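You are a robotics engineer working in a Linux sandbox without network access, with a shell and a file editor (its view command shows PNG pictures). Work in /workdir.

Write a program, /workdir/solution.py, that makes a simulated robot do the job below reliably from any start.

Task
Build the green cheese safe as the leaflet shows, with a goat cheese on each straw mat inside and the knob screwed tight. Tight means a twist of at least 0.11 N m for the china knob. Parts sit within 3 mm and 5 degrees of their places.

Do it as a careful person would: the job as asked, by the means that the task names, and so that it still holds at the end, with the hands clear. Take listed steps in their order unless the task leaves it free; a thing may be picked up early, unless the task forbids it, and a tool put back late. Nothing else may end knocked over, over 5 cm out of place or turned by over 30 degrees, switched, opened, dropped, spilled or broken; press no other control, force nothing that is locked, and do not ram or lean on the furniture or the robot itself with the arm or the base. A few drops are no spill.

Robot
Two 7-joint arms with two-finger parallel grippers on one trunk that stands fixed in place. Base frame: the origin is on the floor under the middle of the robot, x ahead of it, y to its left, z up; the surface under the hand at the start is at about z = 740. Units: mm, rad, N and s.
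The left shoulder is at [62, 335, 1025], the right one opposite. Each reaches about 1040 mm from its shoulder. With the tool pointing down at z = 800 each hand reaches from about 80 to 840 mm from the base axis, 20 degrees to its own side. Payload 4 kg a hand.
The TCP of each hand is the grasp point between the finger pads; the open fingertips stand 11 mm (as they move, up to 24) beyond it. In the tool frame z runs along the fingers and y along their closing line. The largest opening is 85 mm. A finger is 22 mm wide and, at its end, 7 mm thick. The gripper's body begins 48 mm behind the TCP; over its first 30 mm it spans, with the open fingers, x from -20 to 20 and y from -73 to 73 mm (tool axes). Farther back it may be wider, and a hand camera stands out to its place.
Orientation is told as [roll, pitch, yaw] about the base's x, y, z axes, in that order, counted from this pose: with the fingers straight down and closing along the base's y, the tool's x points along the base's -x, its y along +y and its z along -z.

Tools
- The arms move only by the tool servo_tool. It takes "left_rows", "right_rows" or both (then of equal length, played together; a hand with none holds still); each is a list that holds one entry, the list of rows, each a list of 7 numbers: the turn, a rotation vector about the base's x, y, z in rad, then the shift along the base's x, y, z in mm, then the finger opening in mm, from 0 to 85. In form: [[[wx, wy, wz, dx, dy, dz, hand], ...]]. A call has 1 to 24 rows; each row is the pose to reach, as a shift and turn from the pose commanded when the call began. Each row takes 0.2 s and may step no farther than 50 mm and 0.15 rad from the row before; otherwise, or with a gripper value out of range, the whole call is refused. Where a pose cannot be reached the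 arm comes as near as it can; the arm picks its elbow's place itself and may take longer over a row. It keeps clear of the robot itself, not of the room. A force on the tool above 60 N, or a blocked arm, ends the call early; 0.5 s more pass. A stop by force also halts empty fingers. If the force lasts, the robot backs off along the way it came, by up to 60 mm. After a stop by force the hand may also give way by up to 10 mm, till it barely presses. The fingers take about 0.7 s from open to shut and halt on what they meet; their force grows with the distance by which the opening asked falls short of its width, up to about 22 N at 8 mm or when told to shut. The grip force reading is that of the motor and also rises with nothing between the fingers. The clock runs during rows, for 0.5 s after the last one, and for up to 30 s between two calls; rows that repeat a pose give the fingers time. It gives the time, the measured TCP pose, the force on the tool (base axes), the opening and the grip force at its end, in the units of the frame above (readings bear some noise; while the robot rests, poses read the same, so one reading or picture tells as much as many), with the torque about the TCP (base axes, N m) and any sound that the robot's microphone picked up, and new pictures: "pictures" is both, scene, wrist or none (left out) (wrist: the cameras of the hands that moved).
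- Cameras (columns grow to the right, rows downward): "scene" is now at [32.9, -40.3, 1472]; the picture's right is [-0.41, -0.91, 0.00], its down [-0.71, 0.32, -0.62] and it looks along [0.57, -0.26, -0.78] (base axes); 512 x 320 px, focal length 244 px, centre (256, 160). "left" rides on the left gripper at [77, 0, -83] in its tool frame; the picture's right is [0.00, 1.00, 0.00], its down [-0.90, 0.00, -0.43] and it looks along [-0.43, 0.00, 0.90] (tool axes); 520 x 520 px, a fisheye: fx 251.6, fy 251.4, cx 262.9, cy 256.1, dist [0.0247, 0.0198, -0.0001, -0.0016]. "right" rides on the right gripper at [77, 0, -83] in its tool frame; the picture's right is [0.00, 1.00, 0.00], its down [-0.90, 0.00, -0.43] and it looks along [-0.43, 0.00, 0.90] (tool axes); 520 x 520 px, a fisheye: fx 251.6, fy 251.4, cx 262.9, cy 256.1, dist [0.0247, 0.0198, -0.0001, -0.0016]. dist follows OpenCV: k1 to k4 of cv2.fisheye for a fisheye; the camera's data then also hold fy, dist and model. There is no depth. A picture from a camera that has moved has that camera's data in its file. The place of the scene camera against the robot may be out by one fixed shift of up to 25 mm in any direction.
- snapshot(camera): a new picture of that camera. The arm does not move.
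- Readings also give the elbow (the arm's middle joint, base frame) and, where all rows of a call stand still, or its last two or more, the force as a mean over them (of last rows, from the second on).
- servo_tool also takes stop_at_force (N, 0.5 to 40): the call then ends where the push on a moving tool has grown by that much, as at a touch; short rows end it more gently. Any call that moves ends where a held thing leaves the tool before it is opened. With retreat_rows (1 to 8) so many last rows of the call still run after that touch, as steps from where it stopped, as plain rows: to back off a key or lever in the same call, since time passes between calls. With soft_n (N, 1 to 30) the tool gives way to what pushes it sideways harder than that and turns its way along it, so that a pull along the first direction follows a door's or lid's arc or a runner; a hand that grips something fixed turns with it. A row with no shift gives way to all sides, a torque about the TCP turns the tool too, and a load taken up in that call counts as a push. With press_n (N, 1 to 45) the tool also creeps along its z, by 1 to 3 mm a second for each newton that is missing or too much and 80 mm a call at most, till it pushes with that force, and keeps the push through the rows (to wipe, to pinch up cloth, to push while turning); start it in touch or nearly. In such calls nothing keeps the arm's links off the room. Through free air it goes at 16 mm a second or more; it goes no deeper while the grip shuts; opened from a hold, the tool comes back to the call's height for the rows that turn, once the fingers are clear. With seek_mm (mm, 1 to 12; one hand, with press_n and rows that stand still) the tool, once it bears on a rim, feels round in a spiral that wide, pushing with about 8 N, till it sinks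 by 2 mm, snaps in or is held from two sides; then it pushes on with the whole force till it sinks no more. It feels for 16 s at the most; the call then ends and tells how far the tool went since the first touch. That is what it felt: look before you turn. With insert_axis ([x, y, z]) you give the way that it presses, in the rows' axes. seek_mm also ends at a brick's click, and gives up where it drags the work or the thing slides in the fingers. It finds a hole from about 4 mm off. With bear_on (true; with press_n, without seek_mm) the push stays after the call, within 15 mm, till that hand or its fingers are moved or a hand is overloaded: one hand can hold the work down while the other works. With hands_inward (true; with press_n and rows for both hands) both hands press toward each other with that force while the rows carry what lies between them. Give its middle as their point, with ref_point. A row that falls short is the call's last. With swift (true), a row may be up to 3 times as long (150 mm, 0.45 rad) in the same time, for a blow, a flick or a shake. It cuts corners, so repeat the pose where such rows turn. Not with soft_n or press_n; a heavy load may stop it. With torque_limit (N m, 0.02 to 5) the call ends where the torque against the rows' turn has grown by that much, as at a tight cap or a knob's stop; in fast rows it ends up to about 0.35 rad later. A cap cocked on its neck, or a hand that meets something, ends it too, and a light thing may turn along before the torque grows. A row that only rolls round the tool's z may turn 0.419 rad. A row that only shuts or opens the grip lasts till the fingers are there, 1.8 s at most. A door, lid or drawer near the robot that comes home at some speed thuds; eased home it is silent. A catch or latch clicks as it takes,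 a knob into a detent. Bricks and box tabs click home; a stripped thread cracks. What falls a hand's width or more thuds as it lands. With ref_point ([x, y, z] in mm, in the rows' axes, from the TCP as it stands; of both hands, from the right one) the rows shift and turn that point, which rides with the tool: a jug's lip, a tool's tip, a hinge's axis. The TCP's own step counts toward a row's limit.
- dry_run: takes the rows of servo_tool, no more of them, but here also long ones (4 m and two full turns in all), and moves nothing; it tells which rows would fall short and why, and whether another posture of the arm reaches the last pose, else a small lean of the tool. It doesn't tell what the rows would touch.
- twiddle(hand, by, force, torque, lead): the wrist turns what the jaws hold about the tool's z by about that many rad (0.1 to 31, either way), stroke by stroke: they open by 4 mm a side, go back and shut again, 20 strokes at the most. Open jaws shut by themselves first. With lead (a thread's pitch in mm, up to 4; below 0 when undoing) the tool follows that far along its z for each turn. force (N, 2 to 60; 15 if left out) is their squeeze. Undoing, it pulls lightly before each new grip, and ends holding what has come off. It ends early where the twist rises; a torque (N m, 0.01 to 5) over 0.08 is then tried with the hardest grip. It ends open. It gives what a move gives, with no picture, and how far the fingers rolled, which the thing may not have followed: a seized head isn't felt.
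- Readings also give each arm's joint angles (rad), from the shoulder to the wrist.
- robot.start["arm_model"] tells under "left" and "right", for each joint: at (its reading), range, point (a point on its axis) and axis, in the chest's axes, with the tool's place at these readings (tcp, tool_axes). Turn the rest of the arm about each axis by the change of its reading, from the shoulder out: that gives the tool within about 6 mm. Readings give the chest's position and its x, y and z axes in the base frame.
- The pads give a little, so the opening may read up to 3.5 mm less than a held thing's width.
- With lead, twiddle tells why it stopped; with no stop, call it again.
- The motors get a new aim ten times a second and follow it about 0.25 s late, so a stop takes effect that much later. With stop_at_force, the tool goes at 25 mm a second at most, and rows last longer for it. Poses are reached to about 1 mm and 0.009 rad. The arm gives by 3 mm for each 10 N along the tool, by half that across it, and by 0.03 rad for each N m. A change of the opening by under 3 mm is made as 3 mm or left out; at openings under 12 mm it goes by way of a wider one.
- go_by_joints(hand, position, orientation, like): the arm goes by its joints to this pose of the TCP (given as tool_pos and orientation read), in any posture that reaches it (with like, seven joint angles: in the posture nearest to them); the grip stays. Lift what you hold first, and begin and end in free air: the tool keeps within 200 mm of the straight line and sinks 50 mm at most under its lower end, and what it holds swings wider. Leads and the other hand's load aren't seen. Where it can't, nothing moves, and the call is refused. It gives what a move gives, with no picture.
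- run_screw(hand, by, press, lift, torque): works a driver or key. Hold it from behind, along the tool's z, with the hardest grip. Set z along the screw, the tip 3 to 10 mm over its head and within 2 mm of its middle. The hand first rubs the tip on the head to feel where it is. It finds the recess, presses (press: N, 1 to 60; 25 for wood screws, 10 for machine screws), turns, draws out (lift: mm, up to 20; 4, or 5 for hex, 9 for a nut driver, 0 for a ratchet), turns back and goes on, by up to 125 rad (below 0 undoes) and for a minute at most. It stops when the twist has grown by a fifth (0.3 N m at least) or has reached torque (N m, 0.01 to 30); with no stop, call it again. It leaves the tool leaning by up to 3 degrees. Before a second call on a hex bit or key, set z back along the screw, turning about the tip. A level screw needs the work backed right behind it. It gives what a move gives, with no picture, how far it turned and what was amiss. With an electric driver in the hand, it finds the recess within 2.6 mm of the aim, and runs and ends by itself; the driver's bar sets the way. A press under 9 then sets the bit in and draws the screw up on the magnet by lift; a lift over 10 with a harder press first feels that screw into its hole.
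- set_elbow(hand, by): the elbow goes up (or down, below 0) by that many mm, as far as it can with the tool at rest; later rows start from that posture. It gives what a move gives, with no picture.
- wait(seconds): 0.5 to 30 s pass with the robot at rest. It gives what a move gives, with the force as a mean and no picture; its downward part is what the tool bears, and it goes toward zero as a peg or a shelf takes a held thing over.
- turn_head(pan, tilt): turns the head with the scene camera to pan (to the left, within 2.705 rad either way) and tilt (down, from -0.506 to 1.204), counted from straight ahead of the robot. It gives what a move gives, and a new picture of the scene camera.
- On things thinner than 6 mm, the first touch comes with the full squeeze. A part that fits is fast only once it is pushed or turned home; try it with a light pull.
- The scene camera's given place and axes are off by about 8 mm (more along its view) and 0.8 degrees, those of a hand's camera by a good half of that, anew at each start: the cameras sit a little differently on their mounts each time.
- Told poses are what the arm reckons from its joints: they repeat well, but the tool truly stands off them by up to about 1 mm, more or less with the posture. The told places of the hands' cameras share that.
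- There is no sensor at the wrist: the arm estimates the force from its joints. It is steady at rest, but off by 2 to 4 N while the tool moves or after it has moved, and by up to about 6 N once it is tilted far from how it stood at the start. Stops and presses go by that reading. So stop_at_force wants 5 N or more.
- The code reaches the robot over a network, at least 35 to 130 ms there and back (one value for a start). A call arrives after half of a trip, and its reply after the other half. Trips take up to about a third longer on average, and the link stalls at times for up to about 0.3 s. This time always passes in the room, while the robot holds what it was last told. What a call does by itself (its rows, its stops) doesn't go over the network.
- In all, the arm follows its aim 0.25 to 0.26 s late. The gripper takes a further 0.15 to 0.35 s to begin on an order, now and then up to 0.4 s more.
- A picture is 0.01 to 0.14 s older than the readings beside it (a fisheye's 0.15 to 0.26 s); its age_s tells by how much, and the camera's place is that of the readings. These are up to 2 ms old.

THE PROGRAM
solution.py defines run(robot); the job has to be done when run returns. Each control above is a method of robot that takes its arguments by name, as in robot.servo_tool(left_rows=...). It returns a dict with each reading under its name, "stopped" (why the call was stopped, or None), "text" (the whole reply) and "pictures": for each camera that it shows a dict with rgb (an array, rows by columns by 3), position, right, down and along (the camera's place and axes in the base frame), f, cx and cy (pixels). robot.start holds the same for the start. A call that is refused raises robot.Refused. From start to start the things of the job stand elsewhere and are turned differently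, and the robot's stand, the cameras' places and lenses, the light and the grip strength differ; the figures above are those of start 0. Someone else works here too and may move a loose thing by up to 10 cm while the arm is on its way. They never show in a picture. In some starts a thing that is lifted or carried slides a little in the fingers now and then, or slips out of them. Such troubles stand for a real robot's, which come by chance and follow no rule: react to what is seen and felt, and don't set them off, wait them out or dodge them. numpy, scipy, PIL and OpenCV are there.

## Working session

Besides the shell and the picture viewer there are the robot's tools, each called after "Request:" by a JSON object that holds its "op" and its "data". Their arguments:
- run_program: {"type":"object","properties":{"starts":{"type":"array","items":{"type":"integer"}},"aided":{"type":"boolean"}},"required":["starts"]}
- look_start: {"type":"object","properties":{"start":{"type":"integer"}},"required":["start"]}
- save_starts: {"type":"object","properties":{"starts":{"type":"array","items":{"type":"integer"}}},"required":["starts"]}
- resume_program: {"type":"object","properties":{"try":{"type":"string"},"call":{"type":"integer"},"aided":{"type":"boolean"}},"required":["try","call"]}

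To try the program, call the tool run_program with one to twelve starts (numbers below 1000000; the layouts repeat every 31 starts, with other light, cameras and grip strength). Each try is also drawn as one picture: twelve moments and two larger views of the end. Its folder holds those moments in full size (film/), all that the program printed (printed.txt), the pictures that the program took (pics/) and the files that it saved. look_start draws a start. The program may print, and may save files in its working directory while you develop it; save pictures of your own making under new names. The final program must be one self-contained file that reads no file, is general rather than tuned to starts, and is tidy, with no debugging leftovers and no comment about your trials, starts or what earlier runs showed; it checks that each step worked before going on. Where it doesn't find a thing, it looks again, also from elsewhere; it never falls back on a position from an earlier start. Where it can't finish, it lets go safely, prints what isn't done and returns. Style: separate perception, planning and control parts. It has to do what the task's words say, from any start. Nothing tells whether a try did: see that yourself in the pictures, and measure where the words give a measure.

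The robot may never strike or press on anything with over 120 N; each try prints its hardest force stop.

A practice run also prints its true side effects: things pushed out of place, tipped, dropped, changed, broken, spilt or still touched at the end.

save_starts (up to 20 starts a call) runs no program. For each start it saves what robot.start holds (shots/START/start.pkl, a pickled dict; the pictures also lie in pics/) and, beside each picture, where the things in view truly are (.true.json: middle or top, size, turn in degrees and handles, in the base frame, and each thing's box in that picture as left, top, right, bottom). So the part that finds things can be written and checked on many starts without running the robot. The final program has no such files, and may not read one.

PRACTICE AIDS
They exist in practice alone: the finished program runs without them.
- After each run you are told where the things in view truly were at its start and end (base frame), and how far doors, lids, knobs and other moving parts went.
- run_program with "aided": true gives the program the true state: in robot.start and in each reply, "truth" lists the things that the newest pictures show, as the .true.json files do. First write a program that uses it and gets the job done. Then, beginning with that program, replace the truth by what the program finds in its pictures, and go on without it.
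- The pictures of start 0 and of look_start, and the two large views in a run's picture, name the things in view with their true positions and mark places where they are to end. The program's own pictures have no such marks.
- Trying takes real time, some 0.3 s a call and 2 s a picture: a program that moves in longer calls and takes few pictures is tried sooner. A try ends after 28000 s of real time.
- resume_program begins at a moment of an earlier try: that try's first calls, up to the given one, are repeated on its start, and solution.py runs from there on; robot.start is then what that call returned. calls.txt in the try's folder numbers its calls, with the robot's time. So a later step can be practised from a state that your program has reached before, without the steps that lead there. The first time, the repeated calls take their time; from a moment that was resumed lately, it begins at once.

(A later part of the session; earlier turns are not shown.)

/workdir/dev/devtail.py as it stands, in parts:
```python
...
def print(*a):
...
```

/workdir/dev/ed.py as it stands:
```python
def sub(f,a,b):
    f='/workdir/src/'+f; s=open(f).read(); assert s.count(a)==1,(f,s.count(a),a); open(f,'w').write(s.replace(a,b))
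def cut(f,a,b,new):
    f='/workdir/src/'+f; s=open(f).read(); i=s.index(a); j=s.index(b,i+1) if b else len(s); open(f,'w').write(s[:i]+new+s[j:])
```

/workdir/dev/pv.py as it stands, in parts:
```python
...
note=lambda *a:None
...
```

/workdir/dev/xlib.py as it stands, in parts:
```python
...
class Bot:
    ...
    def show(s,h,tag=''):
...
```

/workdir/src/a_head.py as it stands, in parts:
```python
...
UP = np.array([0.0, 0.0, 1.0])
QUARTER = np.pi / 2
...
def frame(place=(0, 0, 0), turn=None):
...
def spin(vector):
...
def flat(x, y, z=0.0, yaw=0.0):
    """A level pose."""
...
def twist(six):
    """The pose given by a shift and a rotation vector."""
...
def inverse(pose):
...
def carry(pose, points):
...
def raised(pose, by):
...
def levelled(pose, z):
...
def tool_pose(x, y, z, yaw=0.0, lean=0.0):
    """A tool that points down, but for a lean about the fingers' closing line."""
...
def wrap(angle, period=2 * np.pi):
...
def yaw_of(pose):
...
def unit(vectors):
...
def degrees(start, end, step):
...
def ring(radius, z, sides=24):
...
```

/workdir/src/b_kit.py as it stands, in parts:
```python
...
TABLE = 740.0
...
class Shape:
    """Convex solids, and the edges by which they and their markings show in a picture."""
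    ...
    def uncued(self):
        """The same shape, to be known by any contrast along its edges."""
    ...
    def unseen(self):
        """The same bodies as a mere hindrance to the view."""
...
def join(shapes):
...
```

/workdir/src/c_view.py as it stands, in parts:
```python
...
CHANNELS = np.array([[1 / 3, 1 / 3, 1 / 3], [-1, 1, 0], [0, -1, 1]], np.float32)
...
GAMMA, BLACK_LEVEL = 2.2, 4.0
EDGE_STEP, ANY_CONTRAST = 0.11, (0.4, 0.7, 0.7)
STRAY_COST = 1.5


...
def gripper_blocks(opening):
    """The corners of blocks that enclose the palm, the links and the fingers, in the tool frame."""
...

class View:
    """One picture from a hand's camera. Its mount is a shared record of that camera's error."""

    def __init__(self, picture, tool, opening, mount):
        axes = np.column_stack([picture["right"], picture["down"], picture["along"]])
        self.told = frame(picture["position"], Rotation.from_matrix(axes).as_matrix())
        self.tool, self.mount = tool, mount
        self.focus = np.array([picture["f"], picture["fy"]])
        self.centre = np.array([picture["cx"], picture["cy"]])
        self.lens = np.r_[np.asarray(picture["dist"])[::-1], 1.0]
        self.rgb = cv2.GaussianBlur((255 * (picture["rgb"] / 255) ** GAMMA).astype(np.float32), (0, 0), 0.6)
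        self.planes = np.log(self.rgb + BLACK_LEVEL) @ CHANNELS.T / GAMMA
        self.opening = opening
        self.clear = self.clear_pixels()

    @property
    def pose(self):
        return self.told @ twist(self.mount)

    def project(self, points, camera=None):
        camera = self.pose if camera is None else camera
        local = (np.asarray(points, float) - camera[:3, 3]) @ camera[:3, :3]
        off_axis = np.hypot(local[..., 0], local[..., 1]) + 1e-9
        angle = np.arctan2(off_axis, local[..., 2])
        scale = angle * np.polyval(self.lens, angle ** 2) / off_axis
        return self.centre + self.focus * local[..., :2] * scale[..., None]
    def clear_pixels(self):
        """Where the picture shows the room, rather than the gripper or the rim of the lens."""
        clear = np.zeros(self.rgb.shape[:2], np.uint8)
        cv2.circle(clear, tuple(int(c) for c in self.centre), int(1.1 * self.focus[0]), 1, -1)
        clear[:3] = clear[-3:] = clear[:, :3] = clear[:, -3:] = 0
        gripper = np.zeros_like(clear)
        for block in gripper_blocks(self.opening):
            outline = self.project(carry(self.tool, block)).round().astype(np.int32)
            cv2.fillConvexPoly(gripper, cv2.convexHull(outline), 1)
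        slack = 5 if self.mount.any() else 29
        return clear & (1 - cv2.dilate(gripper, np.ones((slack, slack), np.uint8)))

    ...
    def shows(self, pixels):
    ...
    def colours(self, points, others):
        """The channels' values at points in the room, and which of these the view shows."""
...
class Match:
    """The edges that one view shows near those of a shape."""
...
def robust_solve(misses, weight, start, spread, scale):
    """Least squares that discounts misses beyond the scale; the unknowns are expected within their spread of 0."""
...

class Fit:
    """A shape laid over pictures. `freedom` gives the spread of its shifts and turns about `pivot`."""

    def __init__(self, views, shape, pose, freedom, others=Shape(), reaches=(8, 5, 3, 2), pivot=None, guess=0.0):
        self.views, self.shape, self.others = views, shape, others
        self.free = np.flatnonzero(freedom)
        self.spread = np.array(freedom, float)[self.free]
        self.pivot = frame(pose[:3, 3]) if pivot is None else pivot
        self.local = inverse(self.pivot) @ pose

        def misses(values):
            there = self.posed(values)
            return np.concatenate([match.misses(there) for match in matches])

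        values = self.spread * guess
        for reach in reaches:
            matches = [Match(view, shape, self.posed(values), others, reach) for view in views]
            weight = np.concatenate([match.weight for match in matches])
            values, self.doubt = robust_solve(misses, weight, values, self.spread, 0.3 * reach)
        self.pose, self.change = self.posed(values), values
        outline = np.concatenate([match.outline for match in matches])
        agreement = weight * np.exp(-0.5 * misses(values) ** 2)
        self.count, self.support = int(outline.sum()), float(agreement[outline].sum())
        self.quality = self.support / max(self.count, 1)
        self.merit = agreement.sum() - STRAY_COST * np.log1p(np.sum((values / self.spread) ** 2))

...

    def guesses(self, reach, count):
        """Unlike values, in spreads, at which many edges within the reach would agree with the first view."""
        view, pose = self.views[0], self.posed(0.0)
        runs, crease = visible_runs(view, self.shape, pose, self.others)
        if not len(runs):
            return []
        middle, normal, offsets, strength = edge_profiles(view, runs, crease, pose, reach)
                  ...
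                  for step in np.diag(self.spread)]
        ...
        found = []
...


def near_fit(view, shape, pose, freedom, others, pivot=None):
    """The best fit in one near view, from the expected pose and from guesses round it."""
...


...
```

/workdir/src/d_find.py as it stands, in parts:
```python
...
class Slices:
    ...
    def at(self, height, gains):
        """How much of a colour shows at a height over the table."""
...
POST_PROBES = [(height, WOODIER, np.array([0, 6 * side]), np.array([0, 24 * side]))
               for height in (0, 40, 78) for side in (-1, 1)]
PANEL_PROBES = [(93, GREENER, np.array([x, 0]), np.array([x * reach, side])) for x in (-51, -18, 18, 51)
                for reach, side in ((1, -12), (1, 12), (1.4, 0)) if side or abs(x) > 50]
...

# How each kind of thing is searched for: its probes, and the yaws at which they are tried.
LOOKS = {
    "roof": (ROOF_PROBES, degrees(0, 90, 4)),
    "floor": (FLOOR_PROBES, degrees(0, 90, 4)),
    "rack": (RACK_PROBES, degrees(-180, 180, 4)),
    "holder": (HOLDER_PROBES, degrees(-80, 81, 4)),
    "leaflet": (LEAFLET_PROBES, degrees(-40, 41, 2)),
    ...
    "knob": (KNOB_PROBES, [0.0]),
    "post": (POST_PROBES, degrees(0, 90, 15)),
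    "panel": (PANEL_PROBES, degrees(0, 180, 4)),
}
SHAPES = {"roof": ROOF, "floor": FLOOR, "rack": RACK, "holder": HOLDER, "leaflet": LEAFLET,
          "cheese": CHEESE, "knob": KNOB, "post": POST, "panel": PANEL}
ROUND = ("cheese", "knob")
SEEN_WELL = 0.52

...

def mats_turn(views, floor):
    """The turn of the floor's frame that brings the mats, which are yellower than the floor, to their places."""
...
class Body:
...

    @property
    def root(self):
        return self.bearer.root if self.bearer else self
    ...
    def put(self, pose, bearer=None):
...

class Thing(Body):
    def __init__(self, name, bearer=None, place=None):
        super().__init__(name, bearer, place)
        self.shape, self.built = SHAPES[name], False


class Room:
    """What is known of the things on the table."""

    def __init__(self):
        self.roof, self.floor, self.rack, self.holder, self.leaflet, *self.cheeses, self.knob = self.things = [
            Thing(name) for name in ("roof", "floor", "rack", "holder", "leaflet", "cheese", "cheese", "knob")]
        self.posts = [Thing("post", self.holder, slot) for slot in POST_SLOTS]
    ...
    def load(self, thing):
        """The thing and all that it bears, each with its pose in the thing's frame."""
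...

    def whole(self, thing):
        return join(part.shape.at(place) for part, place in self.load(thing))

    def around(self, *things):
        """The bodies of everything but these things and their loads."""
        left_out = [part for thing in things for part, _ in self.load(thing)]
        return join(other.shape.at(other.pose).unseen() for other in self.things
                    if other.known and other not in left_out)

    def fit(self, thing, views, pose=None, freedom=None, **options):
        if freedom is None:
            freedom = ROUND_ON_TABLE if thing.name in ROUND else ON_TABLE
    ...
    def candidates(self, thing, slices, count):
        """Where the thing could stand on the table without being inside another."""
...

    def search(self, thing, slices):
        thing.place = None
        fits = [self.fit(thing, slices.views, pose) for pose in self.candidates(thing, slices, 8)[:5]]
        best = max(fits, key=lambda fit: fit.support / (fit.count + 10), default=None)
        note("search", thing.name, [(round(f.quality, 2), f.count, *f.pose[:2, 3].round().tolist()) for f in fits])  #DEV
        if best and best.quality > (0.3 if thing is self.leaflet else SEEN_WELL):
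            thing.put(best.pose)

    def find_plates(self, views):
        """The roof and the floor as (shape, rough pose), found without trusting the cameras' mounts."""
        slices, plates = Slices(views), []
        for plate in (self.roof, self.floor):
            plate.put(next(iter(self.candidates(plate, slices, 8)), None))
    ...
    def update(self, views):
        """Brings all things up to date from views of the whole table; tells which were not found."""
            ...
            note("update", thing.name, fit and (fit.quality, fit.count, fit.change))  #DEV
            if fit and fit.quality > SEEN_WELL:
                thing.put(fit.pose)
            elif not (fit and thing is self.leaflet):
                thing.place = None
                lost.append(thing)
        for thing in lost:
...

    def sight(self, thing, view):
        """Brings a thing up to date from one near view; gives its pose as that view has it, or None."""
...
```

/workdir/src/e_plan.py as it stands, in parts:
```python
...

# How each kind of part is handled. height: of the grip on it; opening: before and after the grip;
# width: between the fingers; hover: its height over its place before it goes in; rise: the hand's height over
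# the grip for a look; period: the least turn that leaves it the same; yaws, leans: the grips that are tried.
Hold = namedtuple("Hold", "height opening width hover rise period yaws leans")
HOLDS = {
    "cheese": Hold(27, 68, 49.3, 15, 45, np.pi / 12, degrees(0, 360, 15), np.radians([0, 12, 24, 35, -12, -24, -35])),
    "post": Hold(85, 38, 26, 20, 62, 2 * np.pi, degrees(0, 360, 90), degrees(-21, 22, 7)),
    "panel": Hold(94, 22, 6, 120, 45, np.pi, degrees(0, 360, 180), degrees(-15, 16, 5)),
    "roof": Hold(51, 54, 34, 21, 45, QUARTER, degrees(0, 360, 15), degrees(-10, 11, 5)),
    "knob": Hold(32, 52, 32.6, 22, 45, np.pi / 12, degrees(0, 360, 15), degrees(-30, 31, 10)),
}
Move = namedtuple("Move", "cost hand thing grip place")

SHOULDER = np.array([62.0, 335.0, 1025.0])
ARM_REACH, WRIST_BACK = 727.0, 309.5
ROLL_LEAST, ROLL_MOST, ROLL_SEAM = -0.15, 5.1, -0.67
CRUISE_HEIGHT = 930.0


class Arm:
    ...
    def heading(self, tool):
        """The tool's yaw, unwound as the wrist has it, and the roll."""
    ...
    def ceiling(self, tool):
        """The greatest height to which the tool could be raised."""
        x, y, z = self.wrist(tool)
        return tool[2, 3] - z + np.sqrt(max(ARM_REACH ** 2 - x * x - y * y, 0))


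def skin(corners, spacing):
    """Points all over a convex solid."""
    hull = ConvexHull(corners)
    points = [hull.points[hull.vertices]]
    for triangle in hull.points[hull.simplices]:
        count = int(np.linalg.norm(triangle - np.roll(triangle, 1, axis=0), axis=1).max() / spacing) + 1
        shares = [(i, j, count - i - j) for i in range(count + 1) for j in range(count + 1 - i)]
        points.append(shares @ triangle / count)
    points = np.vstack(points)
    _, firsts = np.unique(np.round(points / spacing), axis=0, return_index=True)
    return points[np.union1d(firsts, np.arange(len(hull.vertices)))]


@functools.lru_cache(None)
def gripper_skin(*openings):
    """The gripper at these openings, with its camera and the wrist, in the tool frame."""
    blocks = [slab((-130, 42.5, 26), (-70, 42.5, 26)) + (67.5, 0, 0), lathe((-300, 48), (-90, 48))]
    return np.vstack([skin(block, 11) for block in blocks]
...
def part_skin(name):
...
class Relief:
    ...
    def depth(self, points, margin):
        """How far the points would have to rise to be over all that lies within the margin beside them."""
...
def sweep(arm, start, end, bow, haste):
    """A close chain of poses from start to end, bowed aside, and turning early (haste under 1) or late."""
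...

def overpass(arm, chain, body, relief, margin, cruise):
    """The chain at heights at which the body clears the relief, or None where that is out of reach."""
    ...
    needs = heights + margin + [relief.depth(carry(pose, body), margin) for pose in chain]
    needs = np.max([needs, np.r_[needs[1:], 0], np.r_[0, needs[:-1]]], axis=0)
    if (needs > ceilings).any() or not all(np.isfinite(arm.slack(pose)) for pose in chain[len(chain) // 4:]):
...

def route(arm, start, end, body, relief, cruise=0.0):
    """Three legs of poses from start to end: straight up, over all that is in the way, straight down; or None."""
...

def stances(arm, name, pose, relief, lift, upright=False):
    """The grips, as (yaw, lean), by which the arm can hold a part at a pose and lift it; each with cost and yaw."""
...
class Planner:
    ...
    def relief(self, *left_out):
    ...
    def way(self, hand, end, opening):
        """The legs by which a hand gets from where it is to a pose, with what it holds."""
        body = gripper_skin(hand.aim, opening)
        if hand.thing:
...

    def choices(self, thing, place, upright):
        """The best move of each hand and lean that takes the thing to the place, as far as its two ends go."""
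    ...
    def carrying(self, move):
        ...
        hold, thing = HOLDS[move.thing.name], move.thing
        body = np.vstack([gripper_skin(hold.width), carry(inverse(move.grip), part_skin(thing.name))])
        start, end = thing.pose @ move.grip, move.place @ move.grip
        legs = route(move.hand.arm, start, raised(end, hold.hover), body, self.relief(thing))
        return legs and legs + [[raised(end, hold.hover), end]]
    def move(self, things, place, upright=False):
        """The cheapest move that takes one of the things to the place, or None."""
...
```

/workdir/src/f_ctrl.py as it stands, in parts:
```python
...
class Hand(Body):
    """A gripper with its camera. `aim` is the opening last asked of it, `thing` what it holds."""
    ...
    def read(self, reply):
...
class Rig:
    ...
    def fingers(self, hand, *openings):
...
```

```bash
cd /workdir; cat dev/devtail.py dev/pv.py dev/x1.py; cat runs/011_start62/notes.txt | cut -c1-220 | tail -50; ls runs/011_start62 runs/011_start62/pics | head -30
```

```text
# ---- development wrapper ----
import pickle as _pk, time as _tm, traceback as _tb
_DEV = {"t": 0.0, "n": 0, "truth": [], "file": None}
_NAMES = {'floor':'cheese safe floor','roof':'cheese safe roof','cheese':'goat cheese','knob':'china knob','post':'grooved post','panel':'gauze panel','holder':'post holder','rack':'panel holder','leaflet':'cheese safe leaflet'}
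_MID = {'floor':14,'roof':28.5,'cheese':16,'knob':17,'post':50,'panel':49.5,'holder':10,'rack':12,'leaflet':132}
def _fmt(a):
    if isinstance(a, Room): return ' '.join(_fmt(t) for t in a.things if not t.bearer)
    if isinstance(a, Thing):
        if not a.known: return f'<{a.name} ?>'
        c = carry(a.pose, (96 * (a.name == 'leaflet'), 0, _MID[a.name])); s = '<%s %.0f,%.0f,%.0f' % (a.name, *c)
        T = [t for t in _DEV['truth'] if t['name'] == _NAMES[a.name]]
        if T:
            u = min(T, key=lambda u: np.linalg.norm(c - u['centre'])); per = {'post':360,'floor':180,'panel':180}.get(a.name, 90)
            s += ' err %.1f,%.1f,%.1f' % tuple(c - u['centre']) + ('' if a.name in ROUND else ' y%.0f' % wrap(np.degrees(yaw_of(a.pose)) - u['yaw'], per)) + ' t%d' % u['tilt']
        return s + '>'
    if isinstance(a, (float, np.floating)): return '%.3f' % a if abs(a) < .1 else '%.2f' % a if abs(a) < 10 else '%.1f' % a
    if isinstance(a, (np.ndarray, list, tuple)): return '[' + ' '.join(_fmt(x) for x in a) + ']'
    return str(a)
def note(*a):
    line = '%d %.0fs ' % (_DEV['n'], _DEV['t']) + ' '.join(_fmt(x) for x in a)
    if _DEV['file']: _DEV['file'].write(line + '\n'); _DEV['file'].flush()
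    elif _DEV.get('echo'): print(line)
class _Recorder:
    def __init__(s, robot):
        s._r = robot; s.start = robot.start; s.Refused = robot.Refused; s._f = open('log.pk', 'wb'); s._keep('start', {}, robot.start)
    def _keep(s, name, args, reply):
        _pk.dump((name, args, reply), s._f); s._f.flush()
    def __getattr__(s, name):
        def call(**args):
            _DEV['n'] += 1
            try: reply = getattr(s._r, name)(**args)
            except s.Refused as e:
                s._keep(name, args, str(e)); note('REFUSED', name, e); raise
            s._keep(name, args, dict(reply)); _DEV['t'] = reply.get('time_s', _DEV['t'])
            if reply.get('truth'): _DEV['truth'] = reply['truth']
            if 'sound' in reply.get('text', '') or 'heard' in reply.get('text', ''): note('SOUND', [l for l in reply['text'].split('\n') if 'sound' in l or 'heard' in l])
            return reply
        return call
_run = run
_print = print
def print(*a):
    _print(*a)
    if _DEV['file']: note('PRINT', *a)
def run(robot):
    _DEV['file'] = open('notes.txt', 'w')
    try: _run(_Recorder(robot))
    except Exception:
        note('CRASH', _tb.format_exc()); raise
    finally: _print('time', _DEV['t'], 'calls', _DEV['n'], 'cpu', round(_tm.process_time()))
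import sys,pickle,glob,json,os
sys.path.insert(0,'/workdir/dev')
note=lambda *a:None
for f in sorted(glob.glob('/workdir/src/*.py')): exec(compile(open(f).read(),f,'exec'))
from vis import mont
from reach import things
np.set_printoptions(precision=2,suppress=True,linewidth=170)
D=np.radians
CAM=frame((77,0,-83),Rotation.from_matrix(np.array([[0,1,0],[-.9026,0,-.4305],[-.4305,0,.9026]]).T).as_matrix())
def mkview(r,h,mount,opening=None):
    p=r['pictures'][h]
    if h+'_tool_pos' in r:
        tool=frame(r[h+'_tool_pos'],Rotation.from_euler('xyz',r[h+'_orientation']).as_matrix()@TOOL_DOWN); w=r[h+'_gripper_width']
    else:
        tool=frame(p['position'],Rotation.from_matrix(np.column_stack([p['right'],p['down'],p['along']])).as_matrix())@inverse(CAM); w=opening or 85
    v=View(p,tool,w,mount); v.raw=p['rgb']; return v
def pk(f,mount,opening=None):
    r=pickle.load(open(f,'rb')); return mkview(r,list(r['pictures'])[0],mount,opening)
def overlay(v,items,sc=2,box=None,others=Shape(),mask=True,pad=15):
    im=cv2.resize(v.raw[:,:,::-1],None,fx=sc,fy=sc,interpolation=cv2.INTER_CUBIC); P=[]
    if mask:
        cs,_=cv2.findContours(cv2.resize(v.clear,None,fx=sc,fy=sc,interpolation=cv2.INTER_NEAREST),cv2.RETR_LIST,cv2.CHAIN_APPROX_NONE); cv2.drawContours(im,cs,-1,(255,120,0),1)
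    for shape,pose in items:
        runs,cr=visible_runs(v,shape,pose,others)
        if not len(runs): continue
        a=v.project(carry(pose,runs[:,MIDDLE]-runs[:,SPAN]*.6)); b=v.project(carry(pose,runs[:,MIDDLE]+runs[:,SPAN]*.6)); P.append(a)
        for p,q,c in zip(a,b,cr): cv2.line(im,tuple((((p+.5)*sc-.5)*16).astype(int)),tuple((((q+.5)*sc-.5)*16).astype(int)),(255,0,0) if c else (255,0,255),1,cv2.LINE_AA,4)
    if box=='auto' and P:
        P=np.vstack(P); box=np.clip(np.r_[P.min(0)-pad,P.max(0)+pad],0,520).astype(int)
    if box is not None and not isinstance(box,str): im=im[int(box[1]*sc):int(box[3]*sc),int(box[0]*sc):int(box[2]*sc)]
    return im[::-1,::-1].copy()
def rectv(v,o,u,w,half,res=6,grid=5):
    hx,hy=half; a=np.arange(-hx*res,hx*res+1)/res; b=np.arange(-hy*res,hy*res+1)/res; A,B=np.meshgrid(a,b)
    X=np.array(o,float)+A[...,None]*np.array(u)+B[...,None]*np.array(w)
    im=cv2.remap(v.raw,v.project(X).astype(np.float32),None,cv2.INTER_CUBIC)[:,:,::-1].copy()
    for x in range(-(int(hx)//grid)*grid,int(hx)+1,grid):
        for y in range(-(int(hy)//grid)*grid,int(hy)+1,grid): cv2.circle(im,(int((x+hx)*res),int((y+hy)*res)),1,(255,0,255) if x and y else (0,0,255),-1)
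    return im
def load(s,run='009'):
    L=pickle.load(open(f'/workdir/runs/{run}_start{s}/log.pkl','rb')); return L
def truths(L):
    T={}
    for tag,r in L:
        if tag.startswith('p_'): break
        for t in r.get('truth',[]): T[(t['name'],tuple(t['centre']))]=t
    G={}
    for (n,c),t in T.items(): G.setdefault(n,[]).append(t)
    return G
def tp(t,z=740): return flat(*t['centre'][:2],z,D(t['yaw']))
STARTS=(51,41,61,36,58,45,38,42,55,34)
def fits(*runs):
    return [e for r in runs for d in sorted(glob.glob(f'/workdir/runs/{r}')) if os.path.exists(d+'/fits.pk') for e in pickle.load(open(d+'/fits.pk','rb'))]
def scene(e):
    R=Room()
    for t,(n,b,p,built) in zip(R.things,e['state']):
        t.place,t.built=p,built; t.bearer=None if b is None else R.things[b] if isinstance(b,int) else Body(b[1],None,b[2])
    return R,R.things[e['thing']],mkview(e['reply'],e['hand'],e['mount'])
def label(im,s,size=400):
    k=size/max(im.shape[:2]); im=cv2.resize(im,None,fx=k,fy=k,interpolation=cv2.INTER_AREA)
    for i,l in enumerate(s.split('\n')): cv2.putText(im,l,(4,14+15*i),0,.45,(0,0,0),3); cv2.putText(im,l,(4,14+15*i),0,.45,(0,255,255),1)
    return im
def matchpic(v,shape,pose,others,sc=3,pad=25):
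    im=overlay(v,[],sc=sc)[::-1,::-1].copy(); m=Match(v,shape,pose,others,2)
    if not len(m.points): return im[::-1,::-1].copy()
    P=v.project(carry(pose,m.points)); good=m.weight*np.exp(-.5*m.misses(pose)**2)
    for p,g,o in zip(P,good,m.outline): cv2.circle(im,tuple(((p+.5)*sc-.5).round().astype(int)),3 if o else 2,((0,200,0) if g>.6 else (0,220,255) if g>.3 else (0,0,255)) if o else (255,0,0),-1)
    b=np.clip(np.r_[P.min(0)-pad,P.max(0)+pad],0,520).astype(int)*sc
    return im[b[1]:b[3],b[0]:b[2]][::-1,::-1].copy()


def run(robot):
    rig = Rig(robot); hand = rig.hands[1]; hand.aim = 0
    base = tool_pose(660.0, -80.3, 853.0, np.radians(4))
    def truth():
        T = [t for t in rig.reply.get('truth', []) if t['name'] == 'grooved post']
        t = min(T, key=lambda t: np.linalg.norm(np.subtract(t['centre'], hand.pose[:3, 3])))
        f = [t for t in rig.reply['truth'] if t['name'] == 'cheese safe floor'][0]
        return t['centre'], t['tilt'], f['centre'][:2], f['yaw']
    def st(tag, t0):
        r = rig.reply
        print('  ', tag, np.round(hand.pose[:3, 3] - base[:3, 3], 1), r['right_contact_force'], 'dt %.1f' % (r['time_s'] - t0), (r['stopped'] or '')[:150])
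    def seek(force, mm):
        t0 = rig.reply['time_s']
        rig.take(robot.servo_tool(right_rows=[[[0.0] * 7] * 3], press_n=force, seek_mm=mm, insert_axis=[0, 0, -1]))
        st('seek', t0)
    def slow(step, force, to=-2):
        t0 = rig.reply['time_s']
        goal = frame((*aim[:2, 3], 853 + to), aim[:3, :3])
        rig.play({hand: paced([hand.pose, goal], step)}, stop_at_force=force); st('slow', t0)
    first = True
    for method, offsets in (('slow', [(0, 0), (1.5, 0), (0, 1.5), (-1.5, 0), (0, -1.5), (2.5, 0), (0, 2.5)]),
                            ('seek', [(1.5, 0), (0, -1.5), (3, 0), (0, 3), (-3, 0), (-2.5, -2.5), (4.5, 0)])):
        for dx, dy in offsets:
            print(method, dx, dy)
            aim = shifted(base, (dx, dy, 0))
            rig.straight(hand, raised(aim, 17), 5); rig.straight(hand, raised(aim, 17), 5); st('at', rig.reply['time_s'])
            slow(1.2, 12) if method == 'slow' else seek(14, 5)
            if first and method == 'seek':
                print([l for l in rig.reply['text'].split('\n') if not l.startswith(('left', 'right', 'chest', 'head', 'truth'))][:8]); first = False
            rig.straight(hand, hand.pose, look=True); print('     ', truth())
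            for k in range(2):
                if hand.pose[2, 3] - 853 > 4:
                    rig.straight(hand, raised(hand.pose, 5), 5); rig.straight(hand, raised(base, 17), 5); seek(14, 5 + 3 * k)
                    rig.straight(hand, hand.pose, look=True); print('     ', truth())
            if hand.pose[2, 3] - 853 > 4: return
            rig.fingers(hand, 38); rig.straight(hand, base, 5); rig.fingers(hand, 0)
            rig.straight(hand, raised(base, 18), 5)
97 246s sight rack 0.88 142 [-0.22 0.14 -0.73 0.001 -0.000 -0.001] [0.16 0.12 0.28 0.001 0.002 0.002]
97 246s settle panel 0.95 59 [0.070 -0.062 0.16 -0.001] [0.58 0.094 0.44 0.002]
97 246s grasp panel <panel 460,-429,794 err -1.8,0.4,0.5 y-0 t0>
99 251s gripped 6.10 36.2
100 252s held panel 0.82 48 [-0.46 -0.44 0.63 0.001 -0.002 -0.002] gain 10.0 <panel 460,-428,816 err -2.1,0.5,0.1 y-0 t0>
101 257s held panel 0.85 43 [-0.88 0.36 0.50 -0.000 -0.002 0.000] gain -0.57 <panel 497,-172,938 err -0.5,-1.0,0.1 y-0 t0>
101 257s sight floor 0.58 317 [0.13 -0.50 -0.19 0.002 0.001 0.002] [0.20 0.17 0.24 0.001 0.002 0.001]
101 257s line up panel [0.79 0.78 120.7] [0.001 0.004 -0.002] <panel 497,-172,938 err -0.5,-1.0,0.1 y-0 t0>
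103 263s lowered [-0.44 -0.92 -0.16] [-0.60 0.80 4.80]
105 266s sight floor 0.58 351 [0.34 0.34 -0.46 0.002 0.002 -0.000] [0.15 0.14 0.15 0.001 0.001 0.001]
105 266s settle panel 0.73 30 [0.66 0.091 0.011 -0.002] [0.17 0.99 0.50 0.003]
105 266s check panel True 0.66 <panel 499,-172,818 err -0.9,-0.1,0.5 y-0 t0>
106 266s dry right 10 ok
106 266s move roof right 0.65 0.000 [565.8 -162.7 868.0]
107 270s sight roof 0.97 148 [-1.20 -1.56 0.17 -0.001 0.001 -0.001] [0.10 0.099 0.17 0.002 0.002 0.001]
107 270s grasp roof <roof 469,64,768 err -0.6,-0.7,0.5 y-0 t0>
109 274s gripped 33.6 37.4
110 276s held roof 0.92 123 [0.42 0.21 0.18 -0.001 0.000 0.002] gain 3.90 <roof 470,65,790 err -0.4,-1.0,0.2 y-0 t0>
111 280s sight floor 0.66 13 [-2.31 -0.66 -0.033 -0.000 0.000 0.013] [1.59 1.50 0.69 0.002 0.002 0.021]
112 282s held roof 0.86 122 [0.65 0.38 -0.054 -0.002 0.002 0.002] gain 1.49 <roof 564,-163,918 err -1.2,-0.1,-0.1 y-0 t0>
112 282s line up roof [0.56 0.28 21.4] [0.005 -0.005 -0.002] <roof 564,-163,918 err -1.2,-0.1,-0.1 y-0 t0>
113 284s lowered [0.62 -0.49 0.001] [0.000 0.40 2.30]
115 288s sight floor 0.81 157 [1.77 0.39 -0.29 -0.000 0.000 -0.007] [0.25 0.23 0.19 0.002 0.002 0.002]
115 288s settle roof 0.96 147 [0.059 -0.008 -0.28 -0.000] [0.10 0.097 0.16 0.001]
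115 288s check roof True 0.060 <roof 565,-163,896 err -0.7,-0.0,0.5 y0 t0>
116 288s dry right 12 ok
116 288s move knob right 0.28 0.000 [565.3 -163.0 913.0]
117 292s sight knob 0.77 26 [-1.59 -1.23 -0.061] [0.33 0.23 0.46]
117 292s grasp knob <knob 469,226,757 err -1.3,-0.6,0.0 t0>
119 296s gripped 32.8 37.8
120 298s held knob 0.97 20 [1.03 0.50 -1.54 0.002] gain 2.48 <knob 468,226,779 err -0.9,-0.9,0.0 t0>
121 303s held knob 0.95 20 [0.63 0.41 -1.53 -0.001] gain 2.29 <knob 566,-163,952 err -1.4,-0.5,0.1 t1>
121 303s sight floor 0.88 134 [-0.23 -0.095 -0.26 -0.000 0.000 0.000] [0.26 0.23 0.21 0.002 0.002 0.002]
121 303s line up knob [0.57 -0.34 22.4] [0.004 0.001 -0.002] <knob 566,-163,952 err -1.4,-0.5,0.1 t1>
122 305s stopped stopped in row 7 (right hand): the force on the tool changed by as much as was asked; the commanded pose now lies on the row's line, as far along as the tool got
122 305s lowered [-0.028 0.68 7.76] [-0.50 0.40 1.90]
123 356s twiddle None 12.5 5 [565.4 -163.3 951.7] 3.12 48.1
124 357s sight floor 0.78 176 [-0.32 0.013 -0.28 0.000 0.002 -0.010] [0.22 0.21 0.16 0.001 0.001 0.001]
124 357s knob 0.49 30 [-0.40 0.18 48.7] [0.39 0.25 0.57] <knob 565,-163,935 err -1.2,-0.1,0.0 t0>
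126 420s twiddle None 12.5 6 [565.2 -163.1 946.7] 3.12 48.1
127 422s sight floor 0.76 175 [0.004 -0.18 -0.43 0.000 0.002 -0.003] [0.22 0.21 0.16 0.001 0.002 0.001]
127 422s knob 0.45 30 [-0.31 0.20 47.1] [0.41 0.24 0.70] <knob 565,-163,934 err -1.2,-0.3,0.7 t0>
129 485s twiddle None 12.5 6 [565.6 -163.9 945.0] 3.14 48.1
130 487s sight floor 0.75 169 [0.016 -0.50 -0.44 0.000 0.002 0.002] [0.23 0.21 0.16 0.002 0.002 0.001]
130 487s knob 0.46 30 [-0.25 0.073 45.3] [0.41 0.23 0.65] <knob 565,-164,932 err -1.2,-0.8,1.1 t0>
132 500s twiddle the twist at the wrist rose to the torque asked for 0.035 2 [565.1 -163.2 946.7] 3.14 48.1
133 502s sight floor 0.79 176 [0.61 0.68 -0.20 -0.001 0.001 0.017] [0.22 0.20 0.15 0.001 0.001 0.001]
133 502s knob 0.50 30 [-0.18 0.14 44.9] [0.39 0.23 0.65] <knob 565,-163,930 err -0.6,-0.1,-0.7 t0>
135 515s twiddle the twist at the wrist rose to the torque asked for 0.035 2 [565.4 -162.9 945.8] 3.14 48.1
136 517s PRINT The cheese safe is built and its knob is tight.
runs/011_start62:
calls.txt
film
film.png
fits.pk
log.pk
notes.txt
pics
printed.txt
solution.py

runs/011_start62/pics:
000_left.json
000_left.png
000_right.json
000_right.png
000_scene.json
000_scene.png
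004_left.json
004_left.png
004_right.json
004_right.png
005_left.json
005_left.png
005_right.json
005_right.png
007_left.json
007_left.png
007_right.json
007_right.png
```

View /workdir/start0/pics/000_scene.png

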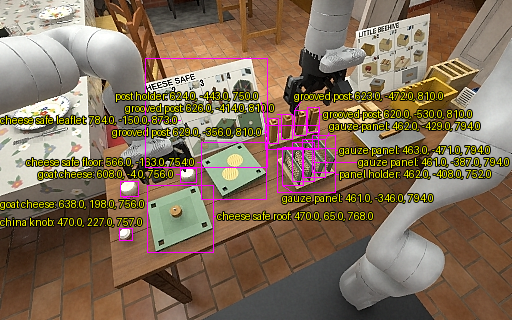

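```bash
cd /workdir; cp -r src /workdir/dev/src_011; cd dev; cat > e7.py <<'EOF'
from ed import *
# ---------------- perception
cut('c_view.py','class View:','    @property\n    def pose','''class View:
    """One picture from a hand's camera, with the blocks of the grippers in the room.

    Its mount is a shared record of that camera's error.
    """

    def __init__(self, picture, blocks, mount):
        axes = np.column_stack([picture["right"], picture["down"], picture["along"]])
        self.told = frame(picture["position"], Rotation.from_matrix(axes).as_matrix())
        self.blocks, self.mount = blocks, mount
        self.focus = np.array([picture["f"], picture["fy"]])
        self.centre = np.array([picture["cx"], picture["cy"]])
        self.lens = np.r_[np.asarray(picture["dist"])[::-1], 1.0]
        self.rgb = cv2.GaussianBlur((255 * (picture["rgb"] / 255) ** GAMMA).astype(np.float32), (0, 0), 0.6)
        self.planes = np.log(self.rgb + BLACK_LEVEL) @ CHANNELS.T / GAMMA
        self.clear = self.clear_pixels()

''')
sub('c_view.py','''rather than the gripper or''','''rather than a gripper or''')
sub('c_view.py','''        for block in gripper_blocks(self.opening):
            outline = self.project(carry(self.tool, block)).round().astype(np.int32)
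            cv2.fillConvexPoly(gripper, cv2.convexHull(outline), 1)
''','''        for block in self.blocks:
            if carry(inverse(self.pose), block)[:, 2].min() > 0:
                cv2.fillConvexPoly(gripper, cv2.convexHull(self.project(block).round().astype(np.int32)), 1)
''')
cut('c_view.py','class Fit:','        def misses(values):\n            there','''class Leeway:
    """A pose that is known but roughly. `freedom` gives the spread of its shifts and turns about `pivot`."""

    def __init__(self, pose, freedom, pivot=None):
        self.free = np.flatnonzero(freedom)
        self.spread = np.array(freedom, float)[self.free]
        self.pivot = frame(pose[:3, 3]) if pivot is None else pivot
        self.local = inverse(self.pivot) @ pose
        self.pose, self.change, self.doubt = pose, 0 * self.spread, self.spread

    def posed(self, values):
        six = np.zeros(6)
        six[self.free] = values
        return self.pivot @ twist(six) @ self.local


class Fit(Leeway):
    """A shape laid over pictures, by edges that are sought within ever smaller reaches."""

    def __init__(self, views, shape, pose, freedom, others=Shape(), reaches=(8, 5, 3, 2), pivot=None, guess=0.0):
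        super().__init__(pose, freedom, pivot)
        self.views, self.shape, self.others = views, shape, others

''')
cut('c_view.py','        self.merit = agreement.sum()','    def guesses','''        self.stray = STRAY_COST * np.log1p(np.sum((values / self.spread) ** 2))
        self.merit = agreement.sum() - self.stray
        self.shows = self.quality > SEEN_WELL and self.support > 6

    def match(self, shape=None):
        return Match(self.views[0], shape or self.shape, self.pose, self.others, 2)

''')
sub('c_view.py','STRAY_COST = 1.5\n','STRAY_COST, SEEN_WELL = 1.5, 0.52\n')
cut('c_view.py','def near_fit(',None,'''def near_fits(view, shape, pose, freedom, others, pivot=None):
    """Fits in one near view, from the expected pose and from guesses round it; the best first."""
    fit = functools.partial(Fit, [view], shape, pose, freedom, others, (3, 2, 2), pivot)
    expected = fit()
    return sorted([expected] + [fit(guess) for guess in expected.guesses(30, 4)], key=lambda each: -each.merit)


def adjust(ties):
    """Solves for things and cameras together; gives the share of the edges that then agree.

    A tie is a match with the leeway of its thing and the leeway of its camera's error.
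    """
    leeways = list(dict.fromkeys(leeway for _, *pair in ties for leeway in pair))
    cuts = np.cumsum([len(leeway.spread) for leeway in leeways])[:-1]

    def misses(values):
        poses = {leeway: leeway.posed(part) for leeway, part in zip(leeways, np.split(values, cuts))}
        return np.concatenate([match.misses(poses[thing], match.view.pose @ poses[error])
                               for match, thing, error in ties])

    spread = np.concatenate([leeway.spread for leeway in leeways])
    values, weight = 0 * spread, np.concatenate([match.weight for match, _, _ in ties])
    for scale in (30, 4, 1):
        values, doubt = robust_solve(misses, weight, values, spread, scale)
    for leeway, part, its_doubt in zip(leeways, np.split(values, cuts), np.split(doubt, cuts)):
        leeway.pose, leeway.change, leeway.doubt = leeway.posed(part), part, its_doubt
    return np.average(np.abs(misses(values)) < 1.5, weights=weight)


ON_TABLE = (20, 20, 0, 0, 0, 0.2)
ROUND_ON_TABLE = (20, 20, 0, 0, 0, 0)
ROUGHLY = (8, 8, 5, 0.015, 0.015, 0.05)
MOUNT_ERROR = (4, 4, 7, 0.007, 0.007, 0.007)


def calibrate(views, things):
    """Finds a camera's error on its mount from its views of things at rest, given as (shape, rough pose)."""
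    error, ties = Leeway(np.eye(4), MOUNT_ERROR), []
    for shape, pose in things:
        leeway = Leeway(pose, ON_TABLE)
        fits = [Fit([view], shape, pose, ROUGHLY, reaches=(14, 9, 5, 3)) for view in views]
        ties += [(fit.match(), leeway, error) for fit in fits if fit.support > 30 and fit.quality > 0.5]
    if len(ties) < 3:
        return False
    agreement = adjust(ties)
    views[0].mount += error.change
    for view in views:
        view.clear = view.clear_pixels()
    note('calibrate', len(ties), error.change, error.doubt[:3], agreement)  #DEV
    return error.doubt[:3].max() < 1.5 and agreement > 0.8
''')
sub('d_find.py','''    "post": (POST_PROBES, degrees(0, 90, 15)),
    "panel": (PANEL_PROBES, degrees(0, 180, 4)),
''','''    "post": (POST_PROBES, []),
    "panel": (PANEL_PROBES, []),
''')
sub('d_find.py','''# How each kind of thing is searched for: its probes, and the yaws at which they are tried.''','''# How each kind of thing is searched for: its probes, and the yaws at which it may stand on the table.''')
cut('d_find.py','SEEN_WELL = 0.52','def mats_turn','''
# How far a thing may lie off its expected pose: on the table, in a seat, and between the fingers.
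NEAR, NEAR_ROUND, NEAR_REACHES = (10, 10, 0.7, 0.002, 0.002, 0.1), (10, 10, 0.5, 0, 0, 0), (16, 9, 5, 3, 2)
IN_SEAT, ROUND_IN_SEAT = (1.5, 1.5, 1, 0, 0, 0.01), (4, 4, 0.5, 0, 0, 0)
IN_HAND = {
    "post": (2.5, 1.2, 7, 0.004, 0.05, 0.006),
    "panel": (2.5, 1.2, 9, 0.004, 0.05, 0.006),
    "roof": (2.5, 1.2, 4, 0.01, 0.05, 0.04),
    "knob": (2, 1.2, 3, 0, 0.03, 0),
}
VIEW_ERROR = (1, 1, 1, 0.003, 0.003, 0.003)


''')
cut('d_find.py','class Thing(Body):','class Room:','''class Thing(Body):
    """A part or a stand. Its seats are where, as (bearer, place), it was last taken from and was to go."""

    def __init__(self, name, bearer=None, place=None):
        super().__init__(name, bearer, place)
        self.shape, self.built, self.seats = SHAPES[name], False, []

    def lose(self):
        self.bearer, self.place, self.built = None, None, False


''')
cut('d_find.py','    def whole(self','    def around','''    def whole(self, thing):
        """The shape of a thing with its load. Parts on the floor have backgrounds of their own colours."""
        shapes = [thing.shape]
        for part, place in self.load(thing)[1:]:
            shape = part.shape.at(place)
            if part.root is self.floor and part is not self.roof:
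                shape = shape.unseen() if part.name == "panel" else shape.uncued()
            shapes.append(shape)
        return join(shapes)

''')
cut('d_find.py','    def search(self','    def find_plates','''    def search(self, thing, slices):
        """Looks for a lost thing in its seats and all over the table."""
        fits = {Fit(slices.views, thing.shape.uncued(), bearer.pose @ place, (3, 3, 3, 0, 0, 0), self.around(thing),
                    reaches=(4, 3, 2)): bearer for bearer, place in thing.seats if bearer and bearer.known}
        if len(LOOKS[thing.name][1]):
            fits.update({self.fit(thing, slices.views, pose): None for pose in self.candidates(thing, slices, 8)[:5]})
        best = max(fits, key=lambda fit: fit.support / (fit.count + 20), default=None)
        note("search", thing.name, [(round(f.quality, 2), f.count, *f.pose[:3, 3].round().tolist()) for f in fits])  #DEV
        if best and (best.shows or thing is self.leaflet and best.quality > 0.3):
            thing.put(best.pose, fits[best])

''')
sub('d_find.py','''            if fit and fit.quality > SEEN_WELL:
                thing.put(fit.pose)
            elif not (fit and thing is self.leaflet):
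                thing.place = None
''','''            idle = thing in (self.leaflet, self.holder, self.rack) and len(self.load(thing)) == 1
            if fit and fit.shows:
                thing.put(fit.pose)
            elif not (fit and idle):
                thing.place = None
''')
cut('d_find.py','    def sight(self',None,'''    def near_fit(self, base, view):
        fit = self.fit(base, [view], freedom=NEAR_ROUND if base.name in ROUND else NEAR, reaches=NEAR_REACHES)
        note("sight", base.name, fit.quality, fit.count, fit.change)  #DEV
        return fit

    def sight(self, thing, view):
        """Brings a thing up to date from one near view; gives its pose as that view has it, or None."""
        base = thing.root
        fit = self.near_fit(base, view)
        if not fit.shows:
            return None
        seen = fit.pose @ inverse(base.pose) @ thing.pose
        base.put(levelled(fit.pose, TABLE))
        return seen

    def settle(self, thing, view, seen, freedom=None):
        """Measures where a thing sits on its bearer, given the bearer's pose in the view; tells if it shows."""
        freedom = freedom or (ROUND_IN_SEAT if thing.name in ROUND else IN_SEAT)
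        fit = near_fits(view, self.whole(thing).uncued(), seen @ thing.place, freedom, self.around(thing))[0]
        note("settle", thing.name, fit.quality, fit.count, fit.change)  #DEV
        if fit.shows:
            place = inverse(seen) @ fit.pose
            thing.place = levelled(place, place[2, 3])
        return fit.shows

    def sight_held(self, thing, views):
        """Measures a held part and the floor together, from above and from the side; tells what does not show."""
        tool, shape, others = thing.bearer.pose, thing.shape.uncued(), self.around(thing)
        pivot = frame(tool[:3, 3], np.column_stack([unit(np.cross(tool[:3, 1], UP)), tool[:3, 1], UP]))
        freedom = IN_HAND[thing.name]
        slight = np.minimum(freedom, (1.2, 1.2, 1.2, 0.01, 0.01, 0.01))
        trials = [(guess, [Fit([view], shape, guess.pose, slight, others, (4, 3, 2), pivot) for view in views])
                  for first in views for guess in near_fits(first, shape, thing.pose, freedom, others, pivot)[:3]]
        guess, parts = max(trials, key=lambda trial: sum(fit.merit for fit in trial[1]) - trial[0].stray)
        note("held", thing.name, [(fit.quality, fit.count) for fit in parts], guess.change)  #DEV
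        if not parts[-1].shows:
            return thing
        thing.put(guess.pose, thing.bearer)
        floors = [fit for fit in (self.near_fit(self.floor, view) for view in views) if fit.shows and fit.count > 40]
        if not floors:
            return self.floor
        part, floor = Leeway(guess.pose, freedom, pivot), Leeway(floors[0].pose, NEAR)
        errors = {view: Leeway(np.eye(4), VIEW_ERROR) for view in views}
        agreement = adjust([(fit.match(), leeway, errors[fit.views[0]])
                            for fits, leeway in ((parts, part), (floors, floor)) for fit in fits if fit.shows])
        self.floor.put(levelled(floor.pose, TABLE))
        thing.put(raised(part.pose, TABLE - floor.pose[2, 3]), thing.bearer)
        note("adjusted", agreement, part.change, [e.change[:3] for e in errors.values()], thing, self.floor)  #DEV
        return None
''')
# ---------------- planning
cut('e_plan.py','# How each kind of part is handled','Move = named','''# How each kind of part is handled. height: of the grip on it; opening: before and after the grip;
# width: between the fingers; mouth: its height over its place where it begins to go in; hover: where it waits
# before that; rise: the hand's height over the grip for a look; period: the least turn that leaves it the same;
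# yaws, leans: the grips that are tried.
Hold = namedtuple("Hold", "height opening width mouth hover rise period yaws leans")
HOLDS = {
    "cheese": Hold(27, 61, 49.3, 0, 22, 45, np.pi / 12, degrees(0, 360, 15), degrees(-36, 37, 12)),
    "post": Hold(85, 38, 26, 14, 38, 62, 2 * np.pi, degrees(0, 360, 90), degrees(-21, 22, 7)),
    "panel": Hold(86, 20, 6, 100, 128, 50, np.pi, degrees(0, 360, 180), degrees(-15, 16, 5)),
    "roof": Hold(51, 54, 34, 14, 36, 45, QUARTER, degrees(0, 360, 15), degrees(-10, 11, 5)),
    "knob": Hold(32, 52, 32.6, 12, 30, 45, np.pi / 12, degrees(0, 360, 15), degrees(-30, 31, 10)),
}
''')
sub('e_plan.py','ROLL_LEAST, ROLL_MOST, ROLL_SEAM = -0.15, 5.1, -0.67\nCRUISE_HEIGHT = 930.0\n','''ROLL_LEAST, ROLL_MOST, ROLL_SEAM = -0.15, 5.7, -0.4
CRUISE_HEIGHT, HANDS_APART = 930.0, 150.0
CAMERA_PLACE = np.array([77.0, 0.0, -83.0])
''')
sub('e_plan.py','''        return tool[2, 3] - z + np.sqrt(max(ARM_REACH ** 2 - x * x - y * y, 0))
''','''        return tool[2, 3] - z + np.sqrt(max(ARM_REACH ** 2 - x * x - y * y, 0))

    def clear_of(self, tool, other):
        """Whether the hand is well away from the other one, and on its own side of it."""
        axis = np.outer(np.linspace(0, -WRIST_BACK, 6), UP)
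        gaps = carry(tool, axis)[:, None] - carry(other, axis)
        return self.side * gaps[-1, -1, 1] > 0 and np.linalg.norm(gaps, axis=2).min() > HANDS_APART

    def lookouts(self, floor):
        """Tool poses from which the camera sees the safe from the side, a corner first; the best first."""
        target = floor[:3, 3] + 125 * UP
        corner = np.clip(2.1 + wrap(self.side * yaw_of(floor) + QUARTER / 2 - 2.1, QUARTER), 1.7, 2.5)
        for reach, aside in itertools.product((305, 345), (0, -0.25, 0.25, -0.5)):
            eye = carry(flat(*target, self.side * (corner + aside)), (reach, 0, 195))
            x, y, _ = eye - self.shoulder
            upright = tool_pose(*eye, np.arctan2(y, x) + 0.6 * self.side)[:3, :3]
            gaze, wanted = upright @ unit(np.array([-0.33, -0.45 * self.side, 0.83])), unit(target - eye)
            lean = spin(unit(np.cross(gaze, wanted)) * np.arccos(gaze @ wanted))
            yield frame(eye, lean @ upright) @ frame(-CAMERA_PLACE)
''')
cut('e_plan.py','def overpass(','    needs = np.max([needs','''def overpass(arm, chain, bodies, relief, margin, cruise):
    """The chain at heights at which each body clears the relief by its gap, or None where that is out of reach."""
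    heights, ceilings = np.array([(pose[2, 3], arm.ceiling(pose)) for pose in chain]).T
    needs = heights + [max(relief.depth(carry(pose, body), margin) + gap for body, gap in bodies) for pose in chain]
''')
cut('e_plan.py','def route(','def stances','''def route(arm, start, end, gripper, load, relief):
    """Three legs of poses from start to end: straight up, over all that is in the way, straight down; or None.

    A load is given room to slide down in the fingers, as far as the arm's reach allows.
    """
    bows = [np.zeros(2)] + [way[:2] for reach in (50, 110) for way in ring(reach, 0, 8)]
    for (margin, gap), bow, haste in itertools.product(((14, 32), (8, 22), (8, 8)), bows, (1, 0.5, 2)):
        bodies, cruise = ([(gripper, margin)], CRUISE_HEIGHT) if load is None else ([(gripper, margin), (load, gap)], 0)
        chain = overpass(arm, sweep(arm, start, end, bow, haste), bodies, relief, margin, cruise)
        if chain:
            return [[start, chain[0]], chain, [chain[-1], end]]
    return None


''')
cut('e_plan.py','        body = gripper_skin(hand.aim, opening)','    def choices','''        load = carry(hand.thing.place, part_skin(hand.thing.name)) if hand.thing else None
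        return route(hand.arm, hand.pose, end, gripper_skin(hand.aim, opening), load, self.relief())

''')
sub('e_plan.py','''        body = np.vstack([gripper_skin(hold.width), carry(inverse(move.grip), part_skin(thing.name))])
''','''        load = carry(inverse(move.grip), part_skin(thing.name))
''')
sub('e_plan.py','raised(end, hold.hover), body, self.relief(thing))','raised(end, hold.hover), gripper_skin(hold.width), load, self.relief(thing))')
EOF
python3 e7.py; python3 - <<'EOF'
import sys; sys.path.insert(0,'/workdir/dev')
from pv import *
for f in sorted(glob.glob('/workdir/shots/*/start.pkl')):
    r=pickle.load(open(f,'rb')); hs=[Hand('left',1),Hand('right',-1)]
    for h in hs: h.read(r)
    print(f.split('/')[-2],*['%s r%.2f q%.1f,%.1f'%(h.pose[:3,3].round().astype(int).tolist(),wrap(h.arm.heading(h.pose)[1]),h.joints[1],h.joints[6]) for h in hs],end=' | ' if int(f.split('/')[-2])%2 else '\n')
EOF
```

```text
0 [458, 38, 989] r0.64 q0.5,2.4 [423, -342, 1096] r-0.02 q-0.6,2.5
1 [414, 200, 1074] r0.37 q0.2,2.7 [512, -181, 1034] r0.33 q0.5,2.5 | 10 [437, 144, 1046] r0.47 q0.3,2.6 [481, -253, 1038] r0.19 q0.6,2.4
11 [501, 211, 1003] r0.28 q0.7,2.3 [443, -122, 1052] r0.51 q0.4,2.4 | 12 [502, 210, 1037] r0.28 q0.4,2.7 [369, -686, 1043] r-0.85 q0.4,-2.2
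13 [500, 213, 1013] r0.27 q0.5,2.6 [515, -172, 1007] r0.35 q0.5,2.5 | 14 [426, 174, 1094] r0.42 q0.4,2.4 [490, -235, 1001] r0.23 q0.6,2.5
15 [448, 108, 1063] r0.53 q0.4,2.5 [443, -314, 1067] r0.05 q0.6,2.5 | 16 [424, 180, 1088] r0.40 q0.2,2.7 [500, -213, 1052] r0.27 q0.5,2.5
17 [428, 169, 1083] r0.43 q0.3,2.5 [467, -278, 1051] r0.14 q0.6,2.4 | 18 [440, 133, 1055] r0.49 q0.3,2.5 [500, -214, 1028] r0.27 q0.6,2.4
19 [511, 184, 1024] r0.33 q0.5,2.5 [490, -236, 992] r0.23 q0.6,2.5 | 2 [444, 121, 1049] r0.51 q0.4,2.5 [462, -285, 1090] r0.12 q0.5,2.5
20 [516, 169, 1011] r0.35 q0.5,2.5 [488, -239, 1012] r0.22 q0.5,2.5
21 [496, 222, 1036] r0.26 q0.5,2.6 [496, -223, 1050] r0.25 q0.5,2.5 | 22 [443, 123, 1048] r0.51 q0.4,2.5 [453, -301, 1056] r0.09 q0.6,2.4
23 [431, 161, 1060] r0.44 q0.3,2.5 [470, -274, 1015] r0.15 q0.7,2.3 | 24 [442, 127, 1086] r0.50 q0.3,2.5 [496, -222, 1036] r0.25 q0.6,2.5
25 [512, 182, 1047] r0.33 q0.5,2.6 [494, -227, 1021] r0.25 q0.5,2.5 | 26 [455, 70, 1074] r0.59 q0.4,2.4 [444, -314, 1047] r0.06 q0.7,2.4
27 [444, 122, 1091] r0.51 q0.3,2.5 [386, -673, 1031] r-0.81 q0.4,-2.2 | 28 [475, 262, 1017] r0.18 q0.5,2.6 [505, -201, 1040] r0.29 q0.5,2.5
29 [503, 207, 1056] r0.28 q0.4,2.7 [495, -224, 996] r0.25 q0.6,2.4 | 3 [545, 311, 991] r0.05 q0.6,2.8 [426, -175, 1089] r0.42 q0.3,2.5 | 30 [420, 188, 1068] r0.39 q0.2,2.6 [432, -621, 1050] r-0.66 q0.4,-2.3
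4 [489, 238, 1025] r0.22 q0.6,2.4 [505, -199, 1028] r0.29 q0.5,2.5
5 [487, 240, 997] r0.22 q0.4,2.7 [432, -157, 1080] r0.45 q0.3,2.5 | 6 [435, 148, 1094] r0.46 q0.3,2.6 [472, -271, 1012] r0.16 q0.6,2.4
7 [515, 174, 1018] r0.34 q0.5,2.5 [470, -274, 1023] r0.15 q0.6,2.5 | 8 [487, 241, 1060] r0.22 q0.6,2.4 [305, -576, 1085] r-0.78 q0.1,-2.3
9 [520, 157, 1036] r0.37 q0.5,2.5 [487, -242, 1046] r0.22 q0.5,2.5 | 
```

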